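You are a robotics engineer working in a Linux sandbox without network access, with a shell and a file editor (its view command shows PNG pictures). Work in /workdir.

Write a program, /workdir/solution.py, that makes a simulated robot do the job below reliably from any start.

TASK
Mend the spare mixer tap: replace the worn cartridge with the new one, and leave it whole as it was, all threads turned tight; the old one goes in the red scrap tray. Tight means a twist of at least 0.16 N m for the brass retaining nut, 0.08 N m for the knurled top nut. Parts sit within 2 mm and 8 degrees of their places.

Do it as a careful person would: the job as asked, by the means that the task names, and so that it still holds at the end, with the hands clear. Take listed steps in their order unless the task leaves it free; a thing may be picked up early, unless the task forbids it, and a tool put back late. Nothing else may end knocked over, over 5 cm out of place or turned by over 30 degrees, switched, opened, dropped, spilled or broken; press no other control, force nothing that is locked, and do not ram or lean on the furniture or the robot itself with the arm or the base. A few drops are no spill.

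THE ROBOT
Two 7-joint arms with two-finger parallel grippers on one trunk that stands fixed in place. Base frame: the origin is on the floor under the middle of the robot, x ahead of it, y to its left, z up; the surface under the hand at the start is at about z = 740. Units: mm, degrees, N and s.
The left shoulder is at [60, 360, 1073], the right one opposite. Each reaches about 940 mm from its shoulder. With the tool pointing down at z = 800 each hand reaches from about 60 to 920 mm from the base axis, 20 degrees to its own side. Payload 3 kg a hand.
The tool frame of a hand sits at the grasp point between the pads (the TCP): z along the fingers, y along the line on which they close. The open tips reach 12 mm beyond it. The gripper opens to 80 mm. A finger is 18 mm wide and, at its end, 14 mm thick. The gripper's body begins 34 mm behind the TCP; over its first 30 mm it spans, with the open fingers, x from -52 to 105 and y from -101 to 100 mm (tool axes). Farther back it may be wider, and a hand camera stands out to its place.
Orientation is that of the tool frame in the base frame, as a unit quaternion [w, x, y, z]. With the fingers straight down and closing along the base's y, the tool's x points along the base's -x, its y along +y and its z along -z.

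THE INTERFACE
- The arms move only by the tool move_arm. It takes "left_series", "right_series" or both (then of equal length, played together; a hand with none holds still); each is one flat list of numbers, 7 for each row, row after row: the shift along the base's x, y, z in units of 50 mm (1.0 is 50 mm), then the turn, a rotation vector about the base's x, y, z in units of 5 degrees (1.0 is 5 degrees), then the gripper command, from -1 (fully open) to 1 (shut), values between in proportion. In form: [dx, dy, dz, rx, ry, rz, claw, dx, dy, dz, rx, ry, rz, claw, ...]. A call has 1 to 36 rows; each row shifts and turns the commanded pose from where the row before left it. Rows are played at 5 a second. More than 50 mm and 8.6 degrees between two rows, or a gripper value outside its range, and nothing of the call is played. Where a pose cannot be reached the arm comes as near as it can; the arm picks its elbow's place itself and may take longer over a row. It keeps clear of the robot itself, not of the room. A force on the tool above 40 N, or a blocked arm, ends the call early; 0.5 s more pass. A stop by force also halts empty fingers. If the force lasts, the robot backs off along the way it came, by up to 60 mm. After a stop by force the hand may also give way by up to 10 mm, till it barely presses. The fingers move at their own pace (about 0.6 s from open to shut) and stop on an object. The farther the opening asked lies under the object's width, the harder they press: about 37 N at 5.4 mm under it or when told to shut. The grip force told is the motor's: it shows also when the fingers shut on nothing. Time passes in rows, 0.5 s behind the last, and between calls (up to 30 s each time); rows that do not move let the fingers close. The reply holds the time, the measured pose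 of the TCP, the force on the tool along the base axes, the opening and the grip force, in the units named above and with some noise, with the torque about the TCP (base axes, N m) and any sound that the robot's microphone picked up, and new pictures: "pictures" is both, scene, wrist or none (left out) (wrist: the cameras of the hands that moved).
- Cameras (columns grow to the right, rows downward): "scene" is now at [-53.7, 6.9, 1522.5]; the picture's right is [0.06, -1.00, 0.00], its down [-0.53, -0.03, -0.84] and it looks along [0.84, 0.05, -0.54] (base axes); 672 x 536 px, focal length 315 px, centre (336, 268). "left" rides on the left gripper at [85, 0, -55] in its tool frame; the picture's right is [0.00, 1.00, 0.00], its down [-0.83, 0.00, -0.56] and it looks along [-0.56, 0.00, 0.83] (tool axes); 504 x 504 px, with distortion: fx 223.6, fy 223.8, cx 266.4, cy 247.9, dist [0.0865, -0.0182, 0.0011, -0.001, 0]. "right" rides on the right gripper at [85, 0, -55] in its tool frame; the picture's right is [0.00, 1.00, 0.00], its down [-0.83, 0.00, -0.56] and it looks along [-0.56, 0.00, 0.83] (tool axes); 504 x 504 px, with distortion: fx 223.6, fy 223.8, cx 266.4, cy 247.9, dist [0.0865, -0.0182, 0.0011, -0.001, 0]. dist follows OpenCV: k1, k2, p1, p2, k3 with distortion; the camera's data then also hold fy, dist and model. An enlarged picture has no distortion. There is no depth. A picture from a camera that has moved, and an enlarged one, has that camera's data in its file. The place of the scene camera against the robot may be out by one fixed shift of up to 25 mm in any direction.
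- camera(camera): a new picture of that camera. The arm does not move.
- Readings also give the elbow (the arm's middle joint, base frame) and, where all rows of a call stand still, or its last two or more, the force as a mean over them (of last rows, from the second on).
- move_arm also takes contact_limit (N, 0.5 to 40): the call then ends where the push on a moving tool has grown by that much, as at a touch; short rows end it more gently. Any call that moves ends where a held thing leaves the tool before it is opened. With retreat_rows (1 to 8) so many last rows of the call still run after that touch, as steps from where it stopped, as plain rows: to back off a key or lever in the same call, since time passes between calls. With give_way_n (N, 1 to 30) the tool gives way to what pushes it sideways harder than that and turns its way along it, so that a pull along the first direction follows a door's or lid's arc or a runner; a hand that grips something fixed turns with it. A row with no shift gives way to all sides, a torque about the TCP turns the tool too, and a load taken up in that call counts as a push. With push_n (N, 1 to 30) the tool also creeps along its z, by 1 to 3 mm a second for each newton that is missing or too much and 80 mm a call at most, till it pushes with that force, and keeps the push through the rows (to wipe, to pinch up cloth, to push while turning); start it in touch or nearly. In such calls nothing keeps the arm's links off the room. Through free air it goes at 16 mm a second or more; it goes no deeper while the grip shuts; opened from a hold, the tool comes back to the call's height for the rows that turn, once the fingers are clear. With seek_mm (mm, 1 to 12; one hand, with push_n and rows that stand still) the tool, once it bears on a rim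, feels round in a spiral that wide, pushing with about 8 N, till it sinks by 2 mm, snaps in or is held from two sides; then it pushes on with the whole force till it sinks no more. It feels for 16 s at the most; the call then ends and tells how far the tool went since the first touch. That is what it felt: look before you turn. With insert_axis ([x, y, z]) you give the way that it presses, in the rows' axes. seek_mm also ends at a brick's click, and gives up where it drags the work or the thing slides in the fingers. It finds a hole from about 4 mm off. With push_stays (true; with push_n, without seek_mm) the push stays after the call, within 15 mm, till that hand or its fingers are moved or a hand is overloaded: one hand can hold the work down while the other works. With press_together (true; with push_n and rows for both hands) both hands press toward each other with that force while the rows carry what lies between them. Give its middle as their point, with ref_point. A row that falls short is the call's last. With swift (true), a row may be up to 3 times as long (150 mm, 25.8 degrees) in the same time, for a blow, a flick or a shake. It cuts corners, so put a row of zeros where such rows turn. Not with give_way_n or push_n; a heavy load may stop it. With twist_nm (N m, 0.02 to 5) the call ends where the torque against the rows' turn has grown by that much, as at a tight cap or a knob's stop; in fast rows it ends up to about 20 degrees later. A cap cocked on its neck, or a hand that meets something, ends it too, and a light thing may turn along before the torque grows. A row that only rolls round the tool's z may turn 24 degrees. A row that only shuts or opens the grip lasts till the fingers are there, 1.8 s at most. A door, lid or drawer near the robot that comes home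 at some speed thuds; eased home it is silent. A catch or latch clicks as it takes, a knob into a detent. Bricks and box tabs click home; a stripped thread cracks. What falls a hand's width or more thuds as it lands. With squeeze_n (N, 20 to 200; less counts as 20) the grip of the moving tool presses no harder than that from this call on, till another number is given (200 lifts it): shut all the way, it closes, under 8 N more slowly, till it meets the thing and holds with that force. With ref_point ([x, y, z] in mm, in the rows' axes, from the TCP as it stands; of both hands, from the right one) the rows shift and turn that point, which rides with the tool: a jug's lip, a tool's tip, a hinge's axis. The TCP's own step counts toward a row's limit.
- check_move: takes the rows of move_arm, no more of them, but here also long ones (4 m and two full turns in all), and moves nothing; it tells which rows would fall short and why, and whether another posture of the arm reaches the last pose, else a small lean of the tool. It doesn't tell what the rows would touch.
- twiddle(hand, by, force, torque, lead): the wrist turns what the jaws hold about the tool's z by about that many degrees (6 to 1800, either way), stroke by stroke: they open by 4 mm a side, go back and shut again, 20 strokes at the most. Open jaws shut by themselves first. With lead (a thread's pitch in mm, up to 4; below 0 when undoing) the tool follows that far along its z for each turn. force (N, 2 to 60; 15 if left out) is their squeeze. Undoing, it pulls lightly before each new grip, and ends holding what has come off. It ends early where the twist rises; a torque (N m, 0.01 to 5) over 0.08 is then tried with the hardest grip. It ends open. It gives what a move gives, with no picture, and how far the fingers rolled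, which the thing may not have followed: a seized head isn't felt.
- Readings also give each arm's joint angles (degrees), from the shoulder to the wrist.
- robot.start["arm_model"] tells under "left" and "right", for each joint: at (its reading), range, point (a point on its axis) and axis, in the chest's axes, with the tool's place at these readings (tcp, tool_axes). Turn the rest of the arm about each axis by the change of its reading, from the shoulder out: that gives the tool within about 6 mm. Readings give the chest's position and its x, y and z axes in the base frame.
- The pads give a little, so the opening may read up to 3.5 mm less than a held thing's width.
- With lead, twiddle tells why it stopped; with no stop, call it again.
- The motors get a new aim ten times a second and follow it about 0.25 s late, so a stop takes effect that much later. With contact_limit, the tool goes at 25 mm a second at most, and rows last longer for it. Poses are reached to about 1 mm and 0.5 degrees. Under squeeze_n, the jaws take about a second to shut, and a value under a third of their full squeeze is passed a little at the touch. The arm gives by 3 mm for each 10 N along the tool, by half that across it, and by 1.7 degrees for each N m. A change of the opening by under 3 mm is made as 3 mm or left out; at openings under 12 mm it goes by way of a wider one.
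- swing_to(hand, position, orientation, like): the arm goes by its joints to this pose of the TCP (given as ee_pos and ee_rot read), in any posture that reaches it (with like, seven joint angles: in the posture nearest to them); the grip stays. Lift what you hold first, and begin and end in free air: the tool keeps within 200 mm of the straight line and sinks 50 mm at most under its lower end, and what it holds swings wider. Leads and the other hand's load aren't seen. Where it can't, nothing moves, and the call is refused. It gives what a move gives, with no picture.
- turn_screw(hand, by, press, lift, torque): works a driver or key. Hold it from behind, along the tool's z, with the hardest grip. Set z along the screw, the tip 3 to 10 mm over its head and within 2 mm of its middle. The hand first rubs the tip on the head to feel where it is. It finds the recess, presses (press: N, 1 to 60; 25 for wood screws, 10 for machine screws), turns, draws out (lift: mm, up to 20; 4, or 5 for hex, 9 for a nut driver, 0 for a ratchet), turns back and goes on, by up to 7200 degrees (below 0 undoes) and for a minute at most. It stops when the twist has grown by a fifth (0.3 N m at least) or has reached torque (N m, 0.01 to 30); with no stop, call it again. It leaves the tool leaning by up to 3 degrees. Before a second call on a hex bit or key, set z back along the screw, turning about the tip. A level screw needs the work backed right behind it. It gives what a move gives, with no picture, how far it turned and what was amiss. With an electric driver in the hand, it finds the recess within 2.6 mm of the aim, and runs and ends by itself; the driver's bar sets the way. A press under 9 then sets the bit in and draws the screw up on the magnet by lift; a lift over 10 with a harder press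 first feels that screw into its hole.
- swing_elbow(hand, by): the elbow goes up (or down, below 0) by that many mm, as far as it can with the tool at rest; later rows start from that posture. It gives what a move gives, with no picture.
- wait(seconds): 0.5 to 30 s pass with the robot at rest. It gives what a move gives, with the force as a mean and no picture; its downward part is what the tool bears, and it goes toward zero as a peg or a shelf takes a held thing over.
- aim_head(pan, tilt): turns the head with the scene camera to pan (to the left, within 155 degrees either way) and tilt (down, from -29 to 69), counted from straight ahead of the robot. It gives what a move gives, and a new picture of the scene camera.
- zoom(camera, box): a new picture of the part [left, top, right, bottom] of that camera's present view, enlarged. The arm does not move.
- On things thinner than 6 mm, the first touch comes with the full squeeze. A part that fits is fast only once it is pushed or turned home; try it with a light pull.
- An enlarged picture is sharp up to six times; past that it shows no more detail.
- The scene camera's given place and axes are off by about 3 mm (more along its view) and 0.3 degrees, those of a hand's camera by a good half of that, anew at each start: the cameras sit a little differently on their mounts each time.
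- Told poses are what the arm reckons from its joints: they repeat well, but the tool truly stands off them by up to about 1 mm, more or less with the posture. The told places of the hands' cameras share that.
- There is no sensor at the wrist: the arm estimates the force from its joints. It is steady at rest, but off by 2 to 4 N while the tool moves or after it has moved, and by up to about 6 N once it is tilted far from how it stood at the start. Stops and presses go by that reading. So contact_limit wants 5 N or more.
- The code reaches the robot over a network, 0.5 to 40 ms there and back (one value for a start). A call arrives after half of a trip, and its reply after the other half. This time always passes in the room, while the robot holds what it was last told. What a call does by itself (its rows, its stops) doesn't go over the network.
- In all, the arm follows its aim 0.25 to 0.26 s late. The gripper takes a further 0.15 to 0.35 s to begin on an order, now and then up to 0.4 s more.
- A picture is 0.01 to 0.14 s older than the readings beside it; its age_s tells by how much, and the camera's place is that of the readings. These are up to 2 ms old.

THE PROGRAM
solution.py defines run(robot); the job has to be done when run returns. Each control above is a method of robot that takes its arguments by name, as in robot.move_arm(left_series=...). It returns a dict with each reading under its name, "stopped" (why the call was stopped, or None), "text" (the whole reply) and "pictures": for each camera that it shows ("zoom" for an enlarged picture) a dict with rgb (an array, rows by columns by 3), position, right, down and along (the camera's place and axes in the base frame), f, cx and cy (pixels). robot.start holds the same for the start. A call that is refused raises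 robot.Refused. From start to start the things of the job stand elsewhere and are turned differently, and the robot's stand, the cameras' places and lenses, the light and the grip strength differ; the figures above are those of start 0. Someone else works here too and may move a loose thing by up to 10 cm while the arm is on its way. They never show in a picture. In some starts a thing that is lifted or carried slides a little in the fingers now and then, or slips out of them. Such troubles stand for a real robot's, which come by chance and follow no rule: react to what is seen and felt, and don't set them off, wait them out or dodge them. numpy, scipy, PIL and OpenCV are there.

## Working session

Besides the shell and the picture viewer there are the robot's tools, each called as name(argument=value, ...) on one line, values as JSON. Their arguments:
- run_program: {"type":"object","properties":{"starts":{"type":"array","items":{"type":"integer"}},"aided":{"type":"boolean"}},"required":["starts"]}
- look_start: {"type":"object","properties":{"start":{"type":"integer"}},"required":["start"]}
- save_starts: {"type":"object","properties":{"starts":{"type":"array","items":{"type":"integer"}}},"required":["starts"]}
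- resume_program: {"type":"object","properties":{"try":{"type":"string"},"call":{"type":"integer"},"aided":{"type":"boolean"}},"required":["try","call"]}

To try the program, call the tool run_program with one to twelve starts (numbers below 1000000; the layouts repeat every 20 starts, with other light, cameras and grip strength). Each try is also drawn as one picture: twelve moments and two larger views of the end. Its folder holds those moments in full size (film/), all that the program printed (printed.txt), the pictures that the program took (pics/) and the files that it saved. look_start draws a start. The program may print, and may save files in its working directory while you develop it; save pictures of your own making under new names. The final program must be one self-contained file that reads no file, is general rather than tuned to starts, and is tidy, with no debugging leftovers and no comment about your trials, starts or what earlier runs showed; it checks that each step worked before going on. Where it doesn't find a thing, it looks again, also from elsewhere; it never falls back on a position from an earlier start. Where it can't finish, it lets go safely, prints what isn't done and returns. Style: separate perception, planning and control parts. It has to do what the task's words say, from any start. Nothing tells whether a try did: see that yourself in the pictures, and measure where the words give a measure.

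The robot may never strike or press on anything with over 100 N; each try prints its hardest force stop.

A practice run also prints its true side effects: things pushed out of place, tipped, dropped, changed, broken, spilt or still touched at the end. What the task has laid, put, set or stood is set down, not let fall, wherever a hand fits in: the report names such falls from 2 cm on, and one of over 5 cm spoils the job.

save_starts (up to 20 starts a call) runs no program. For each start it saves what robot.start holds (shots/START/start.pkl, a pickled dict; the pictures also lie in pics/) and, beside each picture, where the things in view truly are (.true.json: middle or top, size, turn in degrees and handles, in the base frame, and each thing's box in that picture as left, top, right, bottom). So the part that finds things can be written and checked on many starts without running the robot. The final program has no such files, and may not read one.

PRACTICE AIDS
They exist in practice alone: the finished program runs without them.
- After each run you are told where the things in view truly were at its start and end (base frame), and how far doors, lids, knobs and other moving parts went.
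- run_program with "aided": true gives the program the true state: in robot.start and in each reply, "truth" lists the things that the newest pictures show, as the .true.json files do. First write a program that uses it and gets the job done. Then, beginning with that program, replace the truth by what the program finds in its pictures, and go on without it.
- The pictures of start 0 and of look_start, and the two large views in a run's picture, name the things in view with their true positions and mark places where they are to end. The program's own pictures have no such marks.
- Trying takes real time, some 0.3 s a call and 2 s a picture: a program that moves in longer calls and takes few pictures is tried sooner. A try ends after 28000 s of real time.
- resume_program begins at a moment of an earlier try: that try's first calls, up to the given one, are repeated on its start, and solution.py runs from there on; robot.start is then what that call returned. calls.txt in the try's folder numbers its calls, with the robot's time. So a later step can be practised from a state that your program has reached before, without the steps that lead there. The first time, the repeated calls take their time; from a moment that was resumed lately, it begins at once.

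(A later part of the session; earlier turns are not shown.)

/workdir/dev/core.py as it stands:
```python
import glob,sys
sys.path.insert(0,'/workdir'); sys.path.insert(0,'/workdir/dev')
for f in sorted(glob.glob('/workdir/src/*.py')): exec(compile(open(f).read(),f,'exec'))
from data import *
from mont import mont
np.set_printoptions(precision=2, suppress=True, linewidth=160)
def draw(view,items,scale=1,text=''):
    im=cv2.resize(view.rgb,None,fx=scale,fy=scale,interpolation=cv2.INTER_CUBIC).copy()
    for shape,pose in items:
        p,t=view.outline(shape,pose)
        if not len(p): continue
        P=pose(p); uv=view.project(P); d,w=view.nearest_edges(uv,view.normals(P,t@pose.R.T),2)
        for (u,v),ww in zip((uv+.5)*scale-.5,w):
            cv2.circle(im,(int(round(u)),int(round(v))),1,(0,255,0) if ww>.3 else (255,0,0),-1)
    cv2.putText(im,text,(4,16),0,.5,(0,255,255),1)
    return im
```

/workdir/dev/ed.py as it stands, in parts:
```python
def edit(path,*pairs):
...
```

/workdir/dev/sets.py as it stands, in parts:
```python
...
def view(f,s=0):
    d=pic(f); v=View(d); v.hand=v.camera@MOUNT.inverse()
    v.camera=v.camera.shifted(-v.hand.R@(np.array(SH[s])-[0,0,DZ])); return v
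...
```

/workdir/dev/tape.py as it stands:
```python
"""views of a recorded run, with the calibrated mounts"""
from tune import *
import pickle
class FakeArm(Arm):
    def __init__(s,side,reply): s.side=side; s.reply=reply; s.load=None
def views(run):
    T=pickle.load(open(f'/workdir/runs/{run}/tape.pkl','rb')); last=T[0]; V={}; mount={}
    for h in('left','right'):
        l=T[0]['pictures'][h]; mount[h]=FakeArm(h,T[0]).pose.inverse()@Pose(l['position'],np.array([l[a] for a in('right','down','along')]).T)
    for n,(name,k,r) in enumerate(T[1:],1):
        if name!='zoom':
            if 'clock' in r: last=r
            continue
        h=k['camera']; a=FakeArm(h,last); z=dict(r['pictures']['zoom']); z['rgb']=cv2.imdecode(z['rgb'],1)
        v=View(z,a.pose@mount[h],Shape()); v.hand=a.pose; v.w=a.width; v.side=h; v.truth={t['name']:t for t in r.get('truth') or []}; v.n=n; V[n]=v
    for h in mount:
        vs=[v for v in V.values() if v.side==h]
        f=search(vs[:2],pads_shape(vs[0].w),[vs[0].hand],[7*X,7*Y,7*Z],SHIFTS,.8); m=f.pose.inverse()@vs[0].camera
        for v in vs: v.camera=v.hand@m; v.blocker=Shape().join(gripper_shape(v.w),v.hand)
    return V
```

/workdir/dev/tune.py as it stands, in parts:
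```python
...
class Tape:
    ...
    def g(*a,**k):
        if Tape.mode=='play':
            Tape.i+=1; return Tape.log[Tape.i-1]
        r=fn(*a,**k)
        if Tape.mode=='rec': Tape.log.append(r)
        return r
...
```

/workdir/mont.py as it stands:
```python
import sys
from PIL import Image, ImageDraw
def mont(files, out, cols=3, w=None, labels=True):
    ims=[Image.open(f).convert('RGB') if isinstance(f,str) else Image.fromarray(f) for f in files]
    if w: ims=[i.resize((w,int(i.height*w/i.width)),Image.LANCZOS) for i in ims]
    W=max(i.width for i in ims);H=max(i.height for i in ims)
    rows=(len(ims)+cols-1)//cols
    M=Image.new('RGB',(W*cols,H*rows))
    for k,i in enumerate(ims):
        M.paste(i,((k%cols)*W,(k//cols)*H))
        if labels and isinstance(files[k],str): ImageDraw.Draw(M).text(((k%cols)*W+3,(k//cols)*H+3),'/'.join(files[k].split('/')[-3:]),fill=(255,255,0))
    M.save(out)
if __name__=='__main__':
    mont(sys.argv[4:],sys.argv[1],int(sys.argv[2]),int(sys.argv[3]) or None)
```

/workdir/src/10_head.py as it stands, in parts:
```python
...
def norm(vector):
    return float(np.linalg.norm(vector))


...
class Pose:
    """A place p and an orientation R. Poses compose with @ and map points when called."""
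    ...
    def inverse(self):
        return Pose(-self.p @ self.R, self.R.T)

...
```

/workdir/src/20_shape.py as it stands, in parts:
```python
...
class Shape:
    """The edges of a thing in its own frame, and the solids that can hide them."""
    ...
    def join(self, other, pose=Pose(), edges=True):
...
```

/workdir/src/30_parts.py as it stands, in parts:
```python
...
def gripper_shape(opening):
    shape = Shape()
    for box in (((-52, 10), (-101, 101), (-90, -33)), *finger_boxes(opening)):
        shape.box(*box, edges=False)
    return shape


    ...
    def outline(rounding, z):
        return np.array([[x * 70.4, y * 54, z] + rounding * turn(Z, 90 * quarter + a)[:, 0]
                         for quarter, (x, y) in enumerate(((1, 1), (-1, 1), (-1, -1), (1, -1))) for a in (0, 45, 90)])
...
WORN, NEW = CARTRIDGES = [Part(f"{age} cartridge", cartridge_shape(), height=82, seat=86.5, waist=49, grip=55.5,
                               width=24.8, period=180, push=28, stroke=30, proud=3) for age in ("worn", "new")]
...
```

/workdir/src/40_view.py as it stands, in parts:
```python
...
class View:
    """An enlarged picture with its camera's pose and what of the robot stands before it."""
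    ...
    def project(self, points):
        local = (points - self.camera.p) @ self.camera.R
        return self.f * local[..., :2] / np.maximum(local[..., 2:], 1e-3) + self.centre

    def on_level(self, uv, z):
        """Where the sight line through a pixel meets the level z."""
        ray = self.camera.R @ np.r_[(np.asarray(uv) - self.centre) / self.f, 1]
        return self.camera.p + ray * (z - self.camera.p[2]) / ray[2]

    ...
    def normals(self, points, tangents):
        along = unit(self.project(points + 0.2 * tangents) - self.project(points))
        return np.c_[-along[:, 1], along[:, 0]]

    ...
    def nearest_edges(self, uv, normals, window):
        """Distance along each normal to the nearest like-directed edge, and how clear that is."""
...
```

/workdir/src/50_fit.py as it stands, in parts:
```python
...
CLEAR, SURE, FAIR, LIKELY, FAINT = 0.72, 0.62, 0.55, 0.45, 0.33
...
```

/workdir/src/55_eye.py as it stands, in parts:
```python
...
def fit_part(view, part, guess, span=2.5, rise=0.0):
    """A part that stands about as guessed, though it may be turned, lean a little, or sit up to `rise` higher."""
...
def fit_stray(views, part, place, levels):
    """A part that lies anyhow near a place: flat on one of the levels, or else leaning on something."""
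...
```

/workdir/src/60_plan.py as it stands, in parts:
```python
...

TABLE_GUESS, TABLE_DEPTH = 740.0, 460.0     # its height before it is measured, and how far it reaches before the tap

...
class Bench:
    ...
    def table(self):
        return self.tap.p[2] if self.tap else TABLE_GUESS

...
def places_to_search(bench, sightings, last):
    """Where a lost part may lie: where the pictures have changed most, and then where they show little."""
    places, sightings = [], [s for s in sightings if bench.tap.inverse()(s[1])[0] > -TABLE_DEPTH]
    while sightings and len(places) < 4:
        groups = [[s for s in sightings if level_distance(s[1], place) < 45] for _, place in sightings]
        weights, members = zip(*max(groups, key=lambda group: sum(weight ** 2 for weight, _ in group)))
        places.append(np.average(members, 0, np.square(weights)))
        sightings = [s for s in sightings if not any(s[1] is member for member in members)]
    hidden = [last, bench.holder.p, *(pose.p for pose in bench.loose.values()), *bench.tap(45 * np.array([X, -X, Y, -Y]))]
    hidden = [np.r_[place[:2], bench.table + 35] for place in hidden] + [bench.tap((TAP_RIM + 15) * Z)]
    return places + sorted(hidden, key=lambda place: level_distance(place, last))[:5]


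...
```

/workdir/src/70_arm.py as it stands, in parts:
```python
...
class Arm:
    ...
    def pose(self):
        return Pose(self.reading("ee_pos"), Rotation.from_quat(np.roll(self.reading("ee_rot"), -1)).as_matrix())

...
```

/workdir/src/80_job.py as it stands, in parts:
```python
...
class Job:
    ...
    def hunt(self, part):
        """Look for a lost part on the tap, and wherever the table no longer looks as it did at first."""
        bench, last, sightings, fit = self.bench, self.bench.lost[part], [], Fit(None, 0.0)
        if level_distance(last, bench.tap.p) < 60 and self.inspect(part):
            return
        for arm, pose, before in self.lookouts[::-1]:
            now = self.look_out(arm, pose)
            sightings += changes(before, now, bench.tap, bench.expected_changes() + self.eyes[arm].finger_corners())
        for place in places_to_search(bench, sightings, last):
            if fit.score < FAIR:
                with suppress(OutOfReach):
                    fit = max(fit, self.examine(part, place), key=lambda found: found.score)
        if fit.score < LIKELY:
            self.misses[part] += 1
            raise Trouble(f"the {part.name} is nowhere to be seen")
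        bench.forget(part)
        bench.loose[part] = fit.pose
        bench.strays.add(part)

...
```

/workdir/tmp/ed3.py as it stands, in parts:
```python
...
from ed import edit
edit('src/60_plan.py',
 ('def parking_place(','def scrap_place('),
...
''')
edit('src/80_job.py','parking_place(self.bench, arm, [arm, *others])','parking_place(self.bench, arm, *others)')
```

```bash
cd /workdir && cat dev/tune.py | head -30; cat > dev/w1.py <<'EOF'
import sys; sys.path.insert(0,'/workdir'); sys.path.insert(0,'/workdir/dev')
from tape import *
import json,time
from PIL import Image
T=pickle.load(open('/workdir/runs/063_start214/tape.pkl','rb'))
V=views('063_start214')
told={}; real={}
for h in('left','right'):
    l=T[0]['pictures'][h]; told[h]=FakeArm(h,T[0]).pose.inverse()@Pose(l['position'],np.array([l[a] for a in('right','down','along')]).T)
    v=[v for v in V.values() if v.side==h][0]; real[h]=v.hand.inverse()@v.camera
def load(n,h='right'):
    j=json.load(open(f'/workdir/runs/062_start214/pics/{n}_zoom.json')); j['rgb']=np.array(Image.open(f'/workdir/runs/062_start214/pics/{n}_zoom.png').convert('RGB'))
    hand=Pose(j['position'],np.array([j[a] for a in('right','down','along')]).T)@told[h].inverse()
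    return View(j,hand@real[h],Shape().join(gripper_shape(66),hand))
def draw(view,shape,pose,name):
    im=view.rgb.copy(); p,t=view.outline(shape,pose)
    P=pose(p); uv=view.project(P); d,w=view.nearest_edges(uv,view.normals(P,t@pose.R.T),2)
    for (u,v),ww in zip(uv,w): cv2.circle(im,(int(round(u)),int(round(v))),1,(0,255,0) if ww>.3 else (255,0,0),-1)
    cv2.imwrite(name,im[...,::-1])
if __name__=='__main__':
    vs=[load(180),load(183)]
    place=vs[0].on_level(vs[0].middle,733+15); print(place)
    t=time.process_time(); f=fit_stray(vs,WORN,place,[735.]); print(f.score,f.count,f.pose.p,f.pose.tilt,time.process_time()-t)
    for i,v in enumerate(vs): draw(v,WORN.shape,f.pose,f'/workdir/tmp/w{i}.png')
    v=load(248); g=fit_part(v,WORN,f.pose,span=9); print(g.score,g.pose.p,g.pose.tilt); draw(v,WORN.shape,g.pose,'/workdir/tmp/w2.png')
EOF
python3 dev/w1.py && python3 mont.py tmp/m.png 3 504 tmp/w0.png tmp/w1.png tmp/w2.png
```

```text
from core import *
import core, builtins
from scipy.optimize import least_squares
class Tape:
    mode=None; log=[]; i=0
def taped(fn):
    def g(*a,**k):
        if Tape.mode=='play':
            Tape.i+=1; return Tape.log[Tape.i-1]
        r=fn(*a,**k)
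        if Tape.mode=='rec': Tape.log.append(r)
        return r
    return g
core.round=taped(builtins.round); Shape.hides=taped(Shape.hides); View.shows=taped(View.shows)
def tune(scene,P,sig,windows=(12,8,5,3,3),show=True):
    """scene(P) -> list of (view, shape, pose); P dict of params; sig: prior sd per param (default 3)"""
    names=list(P); x0=np.array([P[n] for n in names],float); x=x0.copy()
    sd=np.array([sig.get(n,3.) for n in names])
    def proj(x):
        out=[]
        for v,s,pose in scene(dict(zip(names,x))):
            p,t=v.outline(s,pose); W=pose(p); out.append((v,v.project(W),W,t@pose.R.T))
        return out
    for w in windows:
        Tape.mode='rec'; Tape.log=[]; base=proj(x); Tape.mode=None
        N=[v.normals(W,T) for v,uv,W,T in base]
        DW=[v.nearest_edges(uv,n,w) if len(uv) else (np.zeros(0),np.zeros(0)) for (v,uv,W,T),n in zip(base,N)]
        d=np.concatenate([a for a,b in DW]); wt=np.concatenate([b for a,b in DW]); N=np.vstack(N); uv0=np.vstack([b[1] for b in base])
        J=[]
        for k in range(len(x)):
[ 634.65 -179.81  748.  ]
0.5893824696540833 923 [ 615.41 -189.1   751.78] 90.11373265334448 62.677220279000004
0.6825931668281555 [ 615.43 -189.54  750.77] 90.11373265334448
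```

View /workdir/tmp/m.png

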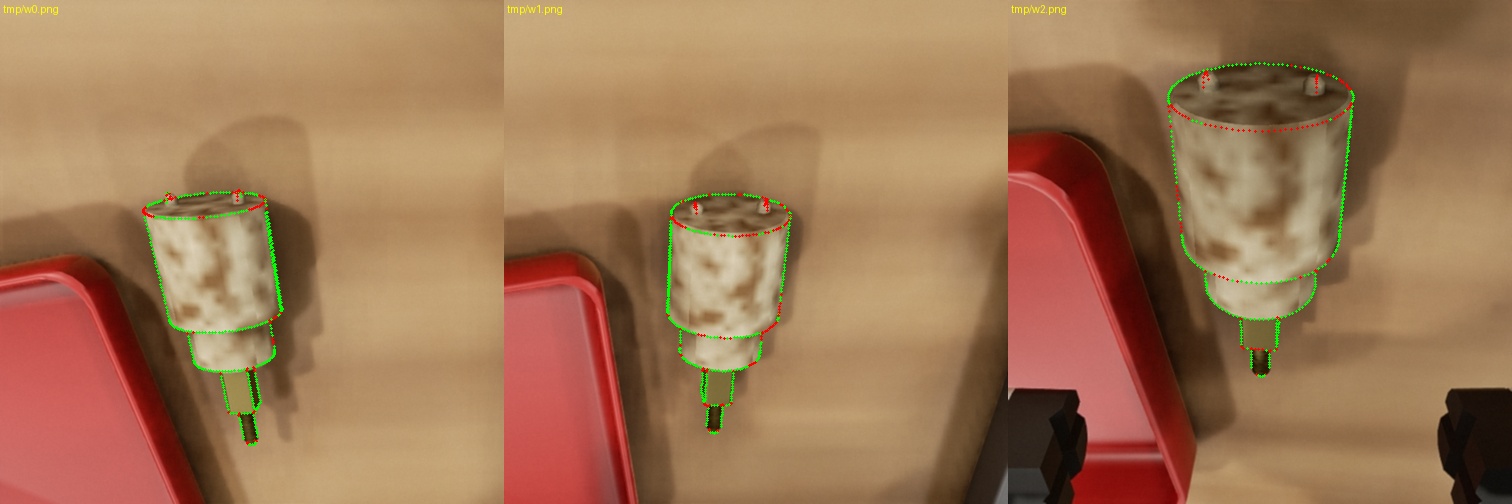

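```bash
cd /workdir && cat > dev/w2.py <<'EOF'
from w1 import *
from multiprocessing import Pool
def job(pair):
    out=[]
    for h in('right',):
        vs=[load(n,h) for n in pair]
        # place: intersection of the two middle rays
        zs=np.arange(740,900,2); d=[norm(vs[0].on_level(vs[0].middle,z)-vs[1].on_level(vs[1].middle,z)) for z in zs]; z=zs[np.argmin(d)]
        place=vs[0].on_level(vs[0].middle,z)
        f=fit_stray(vs,WORN,place,[735.,756.5]); out.append((pair,place.round(),round(f.score,2),f.count,f.pose.p.round(),round(f.pose.tilt)))
    return out
if __name__=='__main__':
    with Pool(4) as p:
        for r in p.map(job,[(180,183),(188,191),(196,199),(203,206),(210,213),(217,220),(224,227),(231,234),(239,242)]): print(r)
EOF
nproc; cd dev && timeout 550 python3 w2.py; cd ..; grep -h '= examined' runs/0[456]*/log.txt | awk '{for(i=1;i<=NF;i++) if($i ~ /\]$/){print $(i+1); break}}' | sort -n | awk '{b=int($1*20)/20; c[b]++} END{for(k in c) print k,c[k]}' | sort -n
```

```text
2
[((180, 183), array([ 635., -180.,  746.]), 0.61, 923, array([ 615., -189.,  752.]), 91)]
[((188, 191), array([647.,  27., 746.]), 0.0, 0, array([654.,   0., 787.]), 170)]
[((196, 199), array([454., -78., 744.]), 0.0, 0, array([ 452., -107.,  751.]), 165)]
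[((203, 206), array([1455., -180.,  746.]), 0.28, 774, array([1442., -189.,  754.]), 16)]
[((210, 213), array([ 587., -226.,  766.]), 0.17, 586, array([ 603., -188.,  813.]), 156)]
[((217, 220), array([ 522., -113.,  762.]), 0.0, 0, array([ 515., -111.,  758.]), 153)]
[((224, 227), array([728., -58., 764.]), 0.27, 646, array([747., -27., 816.]), 180)]
[((231, 234), array([689.,  -9., 762.]), 0.29, 685, array([712.,   2., 843.]), 180)]
[((239, 242), array([538.,  24., 764.]), 0.0, 0, array([526.,  25., 769.]), 166)]
0 323
0.05 6
0.1 22
0.15 25
0.2 21
0.25 40
0.3 31
0.35 25
0.4 5
0.45 4
0.5 4
0.55 5
0.6 10
0.65 19
0.7 13
0.75 9
0.8 6
0.85 6
```

```bash
cd /workdir && cat dev/newdrops.py; echo ------; cat dev/drops.py; echo ------; cat dev/ed.py; cat lg.sh
```

```text
_rng=None; _armed=[0]; _SEED=5; TRIES=5
_go=Arm.go
def _dropping(s,*corners,opening=None):
    global _rng
    if _rng is None: _rng=np.random.default_rng([_SEED,int(abs(sum(s.robot.start['pictures']['left']['position']))*100)])
    if s.load and not s.opening and level_distance(s.aim.p,corners[-1].p)>100 and _armed[0]:
        plan,start=[],s.aim
        for c in corners: plan,start=plan+line(start,c,30),c
        k=_rng.integers(2,len(plan)); plan=plan[:k]
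        s.play(plan[:-2]); s.opening=s.width+7; s.play(plan[-2:]); s.play([s.opening]); _armed[0]=0
        print('DROP',s.pose.p); L('DROP',s.load.name,s.pose.p)
        s.free_place,s.free_wrist=s.aim.p,s.wrist
        s.play([0.0])
    return _go(s,*corners,opening=opening)
Arm.go=_dropping
def _HOOK(job,name,a):
    if name in('hunt',):
        T={t['name']:t for c in('scene',) for t in job.robot.r.camera(camera=c)['truth']}
        L('   truth',[(t['centre'],t.get('yaw'),t.get('tilt')) for n,t in T.items() if a[0].name.split()[0] in n])
def _jobrun(s):
    s.attempt(s.survey); s.attempt(s.note_table); arm=s.arms[0]
    def trial():
        s.fetch(arm,NEW); s.find_tap(); s.check_load(arm)
        if not has_working_grip(arm): raise Trouble('shifted')
        s.bench.taken.clear(); s.park(arm)
    for i in range(3):
        _armed[0]=1; ok=s.attempt(trial); print('RESULT',ok); L('RESULT',ok)
        if not ok: break
Job.run=_jobrun
------
_rng=None; _drops=[0]; _SEED=2; _P=0.3; _MAX=3
_go=Arm.go
def _dropping(s,*corners,opening=None):
    global _rng
    if _rng is None: _rng=np.random.default_rng([_SEED,int(abs(sum(s.robot.start['pictures']['left']['position']))*100)])
    if s.load and not s.opening and level_distance(s.aim.p,corners[-1].p)>100 and _drops[0]<_MAX and _rng.random()<_P:
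        plan,start=[],s.aim
        for c in corners: plan,start=plan+line(start,c,15),c
        k=_rng.integers(1,len(plan)); plan=line(s.aim,s.aim,1)+plan[:k]
        s.play(plan[:-3]); s.opening=s.width+7; s.play(plan[-3:]); s.play([s.opening]); _drops[0]+=1
        print('DROP',s.load.name,s.pose.p); L('DROP',s.load.name,s.pose.p)
        s.free_place,s.free_wrist=s.aim.p,s.wrist
        s.play([0.0])
    return _go(s,*corners,opening=opening)
Arm.go=_dropping
def _HOOK(job,name,a):
    if name in('hunt',):
        T={t['name']:t for c in('scene','left','right') for t in job.robot.r.camera(camera=c)['truth']}
        L('   truth',[(t['centre'],t.get('yaw'),t.get('tilt')) for n,t in T.items() if a[0].name.split()[0] in n])
------
def edit(path,*pairs):
    path='/workdir/'+path; s=open(path).read()
    for a,b in zip(pairs[::2],pairs[1::2]):
        if isinstance(a,tuple):
            assert s.count(a[0])==1,(s.count(a[0]),a[0]); i=s.index(a[0]); j=s.index(a[1],i) if a[1] else len(s); s=s[:i]+b+s[j:]
        else:
            assert s.count(a)==1,(s.count(a),a); s=s.replace(a,b)
    open(path,'w').write(s)
#!/bin/bash
# lg.sh run from to : compact log between call numbers
awk -v a=${2:-0} -v b=${3:-9999} '/^  [0-9]+ /{n=$1} /^Traceback/{exit} n>=a&&n<=b' /workdir/runs/$1/log.txt | grep -v ' wait ' | sed -E "s/stopped in row ([0-9]+) \([a-z]+ hand\): the force on the tool changed.{0,60}/STOPF \1/; s/stopped in row ([0-9]+) \([a-z]+ hand\): the torque grew.{0,70}/STOPT \1/; s/contact_limit/cl/; s/[{}']//g; s/ +/ /g; s/ move / /; s/\([0-9]+ guesses 0\.[0-9]s\)//; s/\[ /[/g" | cut -c1-${W:-230}
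```

```bash
cd /workdir && for r in 0 2; do echo "=== $r"; grep -v '^  [0-9]\|^    #' runs/061_start$r/log.txt | cut -c1-170 | head -70; done
```

```text
=== 0
> survey 
> note_table 
> pick_up new cartridge 
   = grip left [839.59 377.72 800.25] yaw -4.2 tilt 0.0 spin, lean [0. 0.] open 44.8
   = grip left [839.36 378.13 799.9 ] yaw -2.8 tilt 0.0 spin, lean [0. 0.] open 44.8
DROP new cartridge [817.1 150.5 979. ]
! find_tap  the new cartridge slipped out of the fingers
> free_hands 
> hunt new cartridge
   truth [([810.0, 166.0, 803.0], -94.0, 11)]
   = examined [806.33 165.43 782.78] 0.72 [817.8  165.29 762.65] yaw -3.3 tilt 10.7 11
> pick_up new cartridge 
   = grip left [807.4  167.51 814.22] yaw -67.9 tilt 31.1 spin, lean [-65.  25.] open 44.8
   = grip left [807.67 167.17 814.11] yaw -68.9 tilt 31.1 spin, lean [-65.  25.] open 44.8
> set_down left 
   = held new cartridge [20.53  0.17 48.88] [14.01 21.96 63.98]
> pick_up new cartridge 
   = grip left [840.13 378.05 800.25] yaw -25.0 tilt 0.0 spin, lean [-0.  0.] open 44.8
   = grip left [838.89 378.6  799.99] yaw -24.9 tilt 0.0 spin, lean [-0.  0.] open 44.8
   = held new cartridge [ 0.75  0.03 53.55] [-0.06  0.67  0.35]
> set_down left 
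   = held new cartridge [-0.86 -1.12 53.08] [-1.47 -1.51 -0.83]
RESULT True
> pick_up new cartridge 
   = grip left [840.5  376.56 800.25] yaw -4.2 tilt 0.0 spin, lean [0. 0.] open 44.8
   = grip left [840.25 377.21 799.87] yaw -3.8 tilt 0.0 spin, lean [-0.  0.] open 44.8
DROP new cartridge [840.  377.1 952.5]
! find_tap  the new cartridge slipped out of the fingers
> free_hands 
> hunt new cartridge
   truth [([819.0, 381.0, 783.0], -91.0, 45)]
   = examined [835.15 438.21 754.07] 0.0 [847.68 420.96 797.65] yaw 93.0 tilt 33.1 147
   = examined [ 699.42 -548.35  754.07] 0.0 [ 724.32 -551.23  725.44] yaw -119.5 tilt 41.1 41
   = examined [823.09 779.54 754.07] 0.0 [812.72 766.67 805.44] yaw 60.6 tilt 33.7 146
   = examined [776.75 355.28 754.07] 0.0 [756.78 343.74 755.47] yaw -175.6 tilt 31.0 149
   = examined [840.   377.1  774.07] 0.71 [847.27 378.81 753.15] yaw 179.7 tilt 44.3 44
> pick_up new cartridge 
   = grip left [810.97 382.13 791.55] yaw -3.9 tilt 34.3 spin, lean [175. -10.] open 44.8
   = grip left [811.42 382.04 791.72] yaw -4.4 tilt 34.3 spin, lean [175. -10.] open 44.8
> set_down left 
   = held new cartridge [-9.63 -0.91 52.74] [  17.59   -2.6  -173.78]
! set_down left  something is in the way where the new cartridge is to stand
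> free_hands 
   = held new cartridge [-9.61 -0.91 52.81] [  17.39   -2.59 -173.77]
> set_down left 
   = held new cartridge [-9.44 -0.94 52.38] [  17.78   -2.55 -174.13]
> pick_up new cartridge 
   = grip left [632.24 247.91 794.57] yaw 1.6 tilt 0.0 spin, lean [-180.    0.] open 44.8
   = grip left [631.28 249.05 794.48] yaw 2.3 tilt 0.0 spin, lean [-180.    0.] open 44.8
   = held new cartridge [ 2.   -0.17 52.59] [  -3.94   -0.5  -179.77]
> free_hands 
   = held new cartridge [ 1.85 -0.08 52.53] [  -3.91   -0.39 -176.51]
> set_down left 
   = held new cartridge [-6.23 -0.58 51.34] [  12.14   -1.69 -177.47]
> pick_up new cartridge 
   = grip left [632.56 250.06 794.42] yaw -1.3 tilt 0.0 spin, lean [-180.    0.] open 44.8
   = grip left [631.79 250.25 794.42] yaw -4.0 tilt 0.0 spin, lean [-180.    0.] open 44.8
   = held new cartridge [ 1.07 -0.   53.75] [  -1.     -0.19 -179.56]
> set_down left 
   = held new cartridge [-0.84 -1.08 53.13] [ -3.24   2.08 177.74]
RESULT True
> pick_up new cartridge 
   = grip left [840.07 376.43 800.25] yaw -5.5 tilt 0.0 spin, lean [-180.    0.] open 44.8
   = grip left [840.08 376.88 799.75] yaw -3.7 tilt 0.0 spin, lean [-180.    0.] open 44.8
DROP new cartridge [833.8 320.3 978.6]
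! find_tap  the new cartridge slipped out of the fingers
> free_hands 
> hunt new cartridge
   truth [([803.0, 195.0, 780.0], 169.0, 90)]
   = examined [789.29 176.18 782.3 ] 0.65 [794.6  154.94 780.52] yaw 78.1 tilt 89.4 91
=== 2
> survey 
> note_table 
> pick_up new cartridge 
   = grip left [824.99 400.9  809.94] yaw 8.1 tilt 0.0 spin, lean [-0.  0.] open 44.8
   = grip left [824.25 402.3  809.71] yaw 9.2 tilt 0.0 spin, lean [-0.  0.] open 44.8
DROP new cartridge [823.1 373.3 988.9]
! find_tap  the new cartridge slipped out of the fingers
> free_hands 
> hunt new cartridge
   truth [([825.0, 402.0, 795.0], -81.0, 0)]
   = examined [1520.45 -273.87  764.44] 0.0 [1484.99 -242.65  780.29] yaw -169.8 tilt 73.6 106
   = examined [1524.76 -164.49  764.44] 0.0 [1574.88 -196.46  768.1 ] yaw -35.3 tilt 87.8 92
   = examined [1516.14 -383.33  764.44] 0.0 [1512.47 -383.37  756.5 ] yaw 16.4 tilt 59.8 60
   = examined [823.1  372.3  784.44] 0.0 [825.15 401.2  753.68] yaw 9.9 tilt 0.4 0
   = examined [824.99 400.9  784.44] 0.74 [825.22 401.14 754.01] yaw 9.9 tilt 0.0 0
> pick_up new cartridge 
   = grip left [825.22 401.14 809.51] yaw 9.9 tilt 0.0 spin, lean [0. 0.] open 44.8
   = grip left [824.83 401.7  809.66] yaw 9.2 tilt 0.0 spin, lean [-0.  0.] open 44.8
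   = held new cartridge [ 3.38  1.95 53.18] [ 2.3   3.94 -0.68]
> set_down left 
   = held new cartridge [ 4.65 -0.82 51.64] [-1.22  5.84 -2.48]
RESULT True
> pick_up new cartridge 
   = grip left [824.6  400.66 809.94] yaw -4.7 tilt 0.0 spin, lean [0. 0.] open 44.8
   = grip left [824.17 401.04 809.7 ] yaw -2.5 tilt 0.0 spin, lean [0. 0.] open 44.8
DROP new cartridge [823.9 401.1 962.1]
! find_tap  the new cartridge slipped out of the fingers
> free_hands 
> hunt new cartridge
   truth [([824.0, 401.0, 795.0], -92.0, 0)]
   = examined [1492.49  349.37  764.03] 0.0 [1464.76  354.92  772.35] yaw 4.5 tilt 85.1 85
   = examined [1442.46 -120.7   764.03] 0.0 [1371.79 -140.72  768.76] yaw 1.0 tilt 85.7 94
   = examined [ 522.17 -442.06  764.03] 0.0 [ 523.69 -459.39  836.44] yaw -57.9 tilt 11.7 168
   = examined [823.9  401.   784.03] 0.73 [824.95 400.67 753.32] yaw -2.5 tilt 0.0 0
> pick_up new cartridge 
   = grip left [824.95 400.67 808.82] yaw -2.5 tilt 0.0 spin, lean [0. 0.] open 44.8
   = grip left [824.4  400.98 809.56] yaw -2.7 tilt 0.0 spin, lean [0. 0.] open 44.8
   = held new cartridge [ 3.12  1.31 53.07] [1.49 3.65 1.46]
> set_down left 
   = held new cartridge [ 4.07 -1.5  51.71] [-2.04  5.4   0.05]
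RESULT True
> pick_up new cartridge 
   = grip left [824.95 399.87 809.94] yaw -2.6 tilt 0.0 spin, lean [0. 0.] open 44.8
   = grip left [824.28 400.38 809.59] yaw -1.4 tilt 0.0 spin, lean [0. 0.] open 44.8
DROP new cartridge [819.4 311.5 988. ]
! find_tap  the new cartridge slipped out of the fingers
> free_hands 
> hunt new cartridge
   truth [([823.0, 313.0, 768.0], -81.0, 89)]
   = examined [818.86 297.59 763.88] 0.66 [829.68 271.65 766.71] yaw 99.3 tilt 89.4 89
> pick_up new cartridge 
   = grip left [821.   319.77 777.18] yaw -80.7 tilt 4.4 spin, lean [-180.  -90.] open 44.8
   = grip left [820.74 319.74 776.75] yaw -80.5 tilt 5.4 spin, lean [-95. -90.] open 44.8
> set_down left 
   = held new cartridge [-48.29  -0.02  10.2 ] [-72.66 -66.06  73.5 ]
> hunt new cartridge
   truth [([618.0, 278.0, 767.0], 88.0, 90)]
   = examined [627.27 276.77 763.88] 0.76 [659.19 275.93 765.71] yaw 177.6 tilt 89.4 89
> pick_up new cartridge 
   = grip left [607.98 278.1  769.52] yaw -2.5 tilt 34.4 spin, lean [170. -55.] open 44.8
   = grip left [608.18 278.28 769.5 ] yaw -2.5 tilt 35.1 spin, lean [-100.  -55.] open 44.8
> set_down left 
! set_down left  the new cartridge slipped out of the fingers
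> free_hands 
> hunt new cartridge
   truth [([727.0, 429.0, 767.0], 20.0, 90)]
   = examined [729.74 412.33 763.88] 0.73 [742.21 389.46 767.12] yaw -69.8 tilt 89.7 90
> pick_up new cartridge 
   = grip left [723.95 437.38 770.67] yaw -69.4 tilt 34.9 spin, lean [ 45. -55.] open 44.8
   = grip left [723.79 437.68 770.03] yaw -69.7 tilt 34.8 spin, lean [ 45. -55.] open 44.8
```

```bash
cd /workdir && for r in 2 0; do echo "=== $r"; grep -n -B22 -A2 '! set_down left  the new cartridge slipped\|! pick_up.*slipped' runs/061_start$r/log.txt | grep -v ' wait ' | cut -c1-230; done; grep -v '^  [0-9]\|^    #' runs/061_start0/log.txt | cut -c1-170 | sed -n 70,120p;  grep -v '^  [0-9]\|^    #' runs/061_start2/log.txt | cut -c1-170 | sed -n 70,120p
```

```text
=== 2
296-  263 move r n9  t 517.1 [ 420.2 -418.5 1090.2] yaw -0.2 tilt 0.3 q7 -10.0 F [-0.3, -0.7, 0.2] Tz 0.1 w 65.9 g 0.0 
297-  264 move l n6  t 518.9 [648.8 336.4 962.3] yaw -1.9 tilt 0.1 q7 -3.6 F [0.4, 0.5, 2.3] Tz -0.1 w 65.7 g 0.0 
299-  267 move l n3  t 521.1 [604.9 218.5 963.2] yaw -2.2 tilt 0.3 q7 10.4 F [1.0, 1.5, -0.1] Tz -0.02 w 65.7 g 0.1 
301-    #266 attempt<<genexpr> score 0.11 [633.08 269.79 753.84] yaw -5.7 tilt 1.5 (3 guesses 0.3s)
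302-    #266 attempt<<genexpr> score 0.75 [659.22 275.91 765.64] yaw 177.5 tilt 89.4 (180 guesses 4.7s)
303-    #266 attempt<<genexpr> score 0.10 [622.13 290.42 832.2 ] yaw 3.9 tilt 3.2 (3 guesses 0.2s)
304-   = examined [627.27 276.77 763.88] 0.76 [659.19 275.93 765.71] yaw 177.6 tilt 89.4 89
305-> pick_up new cartridge 
306-   = grip left [607.98 278.1  769.52] yaw -2.5 tilt 34.4 spin, lean [170. -55.] open 44.8
307-  271 move l n6  t 529.6 [580.3 278.1 808.5] yaw -2.6 tilt 34.4 q7 25.4 F [-0.6, 1.4, 0.2] Tz -0.11 w 65.7 g 0.1 
309-    #273 fit_part<measure_loose score 0.73 [659.08 276.01 765.89] yaw 177.6 tilt 89.4 (1 guesses 0.1s)
310-   = grip left [608.18 278.28 769.5 ] yaw -2.5 tilt 35.1 spin, lean [-100.  -55.] open 44.8
311-  275 move l n2  t 532.5 [587.7 280.4 799. ] yaw -2.4 tilt 35.1 q7 27.6 F [0.5, 2.4, 0.3] Tz -0.16 w 44.7 g 0.1 
313-  277 move l n10 {'contact_limit': 10} t 536.1 [608.4 278.  769. ] yaw -2.6 tilt 35.1 q7 28.7 F [-0.3, 2.8, -0.3] Tz -0.06 w 44.7 g 0.0 
314-  278 move l n1 {'squeeze_n': 200} t 537.7 [608.7 277.5 769.2] yaw -2.5 tilt 35.1 q7 28.9 F [-0.2, 2.1, 0.1] Tz -0.04 w 24.8 g 33.2 
315-  279 move l n4 {'contact_limit': 15} t 539.0 [608.4 277.9 775.3] yaw -2.6 tilt 35.1 q7 28.7 F [0.2, 2.8, -1.6] Tz -0.26 w 24.8 g 33.9 
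316-> set_down left 
317-  281 move l n21  t 540.8 [646.3 298.3 892.4] yaw -15.6 tilt 23.8 q7 11.9 F [0.5, 2.2, -0.1] Tz -0.06 w 0.0 g 26.4 ['heard: thud', 'stopped in row 7 (left hand): the held thing left the tool; the commanded pose is now the meas
318:! set_down left  the new cartridge slipped out of the fingers
319-> free_hands 
320-  282 move l n1  t 541.9 [646.  298.  892.5] yaw -15.5 tilt 23.8 q7 12.0 F [0.6, 2.3, 0.4] Tz -0.07 w 16.0 g 0.1 
=== 0
330-    #288 attempt<<genexpr> score 0.10 [789.83 175.59 757.85] yaw 52.2 tilt 1.3 (6 guesses 0.4s)
331-    #288 attempt<<genexpr> score 0.62 [794.54 155.01 780.38] yaw 78.4 tilt 89.7 (360 guesses 9.3s)
332-    #288 attempt<<genexpr> score 0.12 [773.41 145.63 821.49] yaw -8.4 tilt 1.9 (6 guesses 0.3s)
333-   = examined [789.29 176.18 782.3 ] 0.65 [794.6  154.94 780.52] yaw 78.1 tilt 89.4 91
334-> pick_up new cartridge 
335-   = grip left [805.02 205.2  783.29] yaw -101.6 tilt 35.7 spin, lean [150. -55.] open 44.8
336-  293 move l n16  t 537.3 [812.5 230.9 823.2] yaw -101.5 tilt 35.4 q7 -105.7 F [2.0, 0.0, -1.5] Tz -0.1 w 66.0 g 0.0 
338-    #295 fit_part<measure_loose score 0.65 [795.   153.94 780.43] yaw 78.6 tilt 89.4 (1 guesses 0.1s)
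339-    #295 fit_part<measure_loose score 0.38 [798.69 151.79 786.46] yaw 78.5 tilt 80.2 (1 guesses 0.1s)
340-    #295 fit_part<measure_loose score 0.35 [798.05 150.94 786.35] yaw 77.8 tilt 80.2 (21 guesses 0.2s)
341-    #295 fit_part<measure_loose score 0.47 [791.35 154.88 774.49] yaw 78.6 tilt 81.3 (1 guesses 0.1s)
342-    #295 fit_part<measure_loose score 0.41 [791.76 154.84 774.49] yaw 79.2 tilt 81.3 (21 guesses 0.2s)
343-   = grip left [804.89 204.26 783.2 ] yaw -101.0 tilt 35.6 spin, lean [150. -55.] open 44.8
344-  297 move l n2  t 540.9 [809.7 225.6 813.1] yaw -101.0 tilt 35.7 q7 -106.8 F [2.3, 0.6, -1.6] Tz 0.17 w 45.0 g 0.0 
346-  299 move l n10 {'contact_limit': 10} t 544.5 [804.5 203.5 783.7] yaw -101.1 tilt 35.6 q7 -106.6 F [2.2, 0.7, -1.2] Tz 0.08 w 45.0 g 0.1 
347-  300 move l n1 {'squeeze_n': 200} t 546.0 [804.5 203.7 783.5] yaw -101.1 tilt 35.6 q7 -106.7 F [2.3, 0.6, -1.5] Tz 0.08 w 24.8 g 37.2 
348-  301 move l n4 {'contact_limit': 15} t 547.3 [804.5 203.7 790.1] yaw -101.1 tilt 35.6 q7 -106.4 F [2.1, 0.3, -2.6] Tz 0.06 w 24.8 g 37.6 
349-> set_down left 
350-  303 move l n19  t 548.5 [804.6 204.3 864.9] yaw -100.9 tilt 35.6 q7 -103.8 F [2.9, 1.2, -0.8] Tz -0.08 w 0.0 g 28.7 ['stopped in row 3 (left hand): the held thing left the tool; the commanded pose is now the measured one']
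351:! set_down left  the new cartridge slipped out of the fingers
352-> free_hands 
353-  304 move l n1  t 549.4 [804.6 204.2 865. ] yaw -100.9 tilt 35.6 q7 -103.8 F [2.3, 1.3, -0.8] Tz -0.15 w 16.1 g 0.0 
   = examined [789.29 176.18 782.3 ] 0.65 [794.6  154.94 780.52] yaw 78.1 tilt 89.4 91
> pick_up new cartridge 
   = grip left [805.02 205.2  783.29] yaw -101.6 tilt 35.7 spin, lean [150. -55.] open 44.8
   = grip left [804.89 204.26 783.2 ] yaw -101.0 tilt 35.6 spin, lean [150. -55.] open 44.8
> set_down left 
! set_down left  the new cartridge slipped out of the fingers
> free_hands 
> hunt new cartridge
   truth [([801.0, 194.0, 780.0], 168.0, 90)]
   = examined [788.65 175.91 782.3 ] 0.64 [792.6  153.79 780.32] yaw 77.4 tilt 89.3 91
> pick_up new cartridge 
   = grip left [803.35 203.98 783.01] yaw -102.2 tilt 35.7 spin, lean [145. -55.] open 44.8
   = grip left [803.57 203.   783.  ] yaw -101.8 tilt 35.7 spin, lean [150. -55.] open 44.8
> set_down left 
   = held new cartridge [-38.3   -0.09  35.81] [  64.89  -19.29 -134.75]
> pick_up new cartridge 
   = grip left [840.78 368.05 800.25] yaw -57.9 tilt 0.0 spin, lean [-180.    0.] open 44.8
! measure left new cartridge  the new cartridge is not where it was
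> free_hands 
> hunt new cartridge
   truth [([842.0, 400.0, 778.0], -176.0, 64)]
   = examined [866.17 426.57 753.8 ] 0.62 [838.89 363.43 759.94] yaw 94.9 tilt 63.4 63
> pick_up new cartridge 
   = grip left [842.92 408.31 785.69] yaw -96.7 tilt 18.5 spin, lean [155. -45.] open 44.8
   = grip left [843.37 407.2  786.18] yaw -95.0 tilt 4.2 spin, lean [160. -60.] open 44.8
> set_down left 
   = held new cartridge [-42.21   0.47  28.82] [  81.13  -14.6  -139.1 ]
> pick_up new cartridge 
   = grip left [840.61 363.21 800.25] yaw -70.1 tilt 0.0 spin, lean [-180.    0.] open 44.8
! measure left new cartridge  the new cartridge is not where it was
> free_hands 
> hunt new cartridge
   truth [([840.0, 396.0, 780.0], -167.0, 57)]
   = examined [864.46 426.23 753.8 ] 0.71 [839.4  362.43 756.88] yaw 102.9 tilt 56.5 56
> pick_up new cartridge 
   = grip left [840.01 404.73 787.66] yaw -91.5 tilt 21.5 spin, lean [155. -35.] open 44.8
   = grip left [840.19 404.26 788.06] yaw -91.7 tilt 21.5 spin, lean [155. -35.] open 44.8
> set_down left 
   = held new cartridge [-29.59   0.15  43.86] [  47.53   -9.9  -149.83]
> pick_up new cartridge 
   = grip left [840.49 377.66 800.25] yaw -66.7 tilt 0.0 spin, lean [-180.    0.] open 44.8
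   = grip left [839.64 377.28 799.69] yaw -65.0 tilt 0.0 spin, lean [180.   0.] open 44.8
   = held new cartridge [ 1.01  0.11 53.73] [  1.03  -0.05 179.72]
> set_down left 
   = held new cartridge [-0.57 -1.22 53.08] [ -2.58   2.36 177.85]
RESULT True
   = grip left [723.79 437.68 770.03] yaw -69.7 tilt 34.8 spin, lean [ 45. -55.] open 44.8
> set_down left 
   = held new cartridge [-40.45  -0.11  32.  ] [ 21.89 -52.31 -42.27]
> pick_up new cartridge 
   = grip left [825.23 396.83 809.94] yaw -135.9 tilt 0.0 spin, lean [-0.  0.] open 44.8
! measure left new cartridge  the new cartridge is not where it was
> free_hands 
> hunt new cartridge
   truth [([822.0, 420.0, 793.0], -39.0, 44)]
   = examined [845.75 444.41 763.88] 0.72 [826.53 391.86 762.89] yaw 51.9 tilt 43.3 43
> pick_up new cartridge 
   = grip left [820.94 427.21 801.91] yaw -81.7 tilt 33.3 spin, lean [-125.  -10.] open 44.8
   = grip left [820.75 426.73 801.72] yaw -82.8 tilt 33.3 spin, lean [-125.  -10.] open 44.8
> set_down left 
   = held new cartridge [-8.66  0.2  52.6 ] [-11.67  -6.19 124.21]
> pick_up new cartridge 
   = grip left [828.   400.47 809.94] yaw -57.6 tilt 0.0 spin, lean [-180.    0.] open 44.8
   = grip left [825.4  400.46 809.65] yaw -57.3 tilt 0.0 spin, lean [-180.    0.] open 44.8
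   = held new cartridge [ 4.99  0.23 52.04] [  -9.62    0.28 -177.74]
> free_hands 
   = held new cartridge [ 5.07  0.23 51.94] [  -9.71    0.32 -177.17]
> set_down left 
   = held new cartridge [ 5.44 -0.94 51.03] [ -11.64   -1.76 -176.2 ]
> pick_up new cartridge 
   = grip left [824.79 400.14 809.94] yaw 1.1 tilt 0.0 spin, lean [-180.    0.] open 44.8
   = grip left [823.44 400.38 809.37] yaw 3.4 tilt 0.0 spin, lean [-180.    0.] open 44.8
   = held new cartridge [ 4.08  1.27 52.08] [  -8.67    2.31 -178.38]
RESULT False
```

```bash
cd /workdir && python3 - <<'EOF'
import sys; sys.path.insert(0,'dev')
from ed import edit
edit('src/80_job.py',
'''        """Look for a lost part on the tap, and wherever the table no longer looks as it did at first."""''',
'''        """Look for a lost part on the tap, and wherever the table no longer looks as it did at first.
        Each search in vain makes a fainter likeness do, for a part that hardly stands out from the table."""''',
'''        if fit.score < LIKELY:
            self.misses[part] += 1''',
'''        if fit.score < max(FAINT, LIKELY - 0.03 * self.misses[part]):
            self.misses[part] += 1''')
edit('src/60_plan.py',
'''TABLE_GUESS, TABLE_DEPTH = 740.0, 460.0     # its height before it is measured, and how far it reaches before the tap''',
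'''TABLE_GUESS, TABLE_DEPTH = 740.0, 460.0     # its height till it is measured, and how far before or behind the tap it is searched''',
'''if bench.tap.inverse()(s[1])[0] > -TABLE_DEPTH]''','''if abs(bench.tap.inverse()(s[1])[0]) < TABLE_DEPTH]''')
EOF
./build.sh dev
```

```text
1989 solution.py
```

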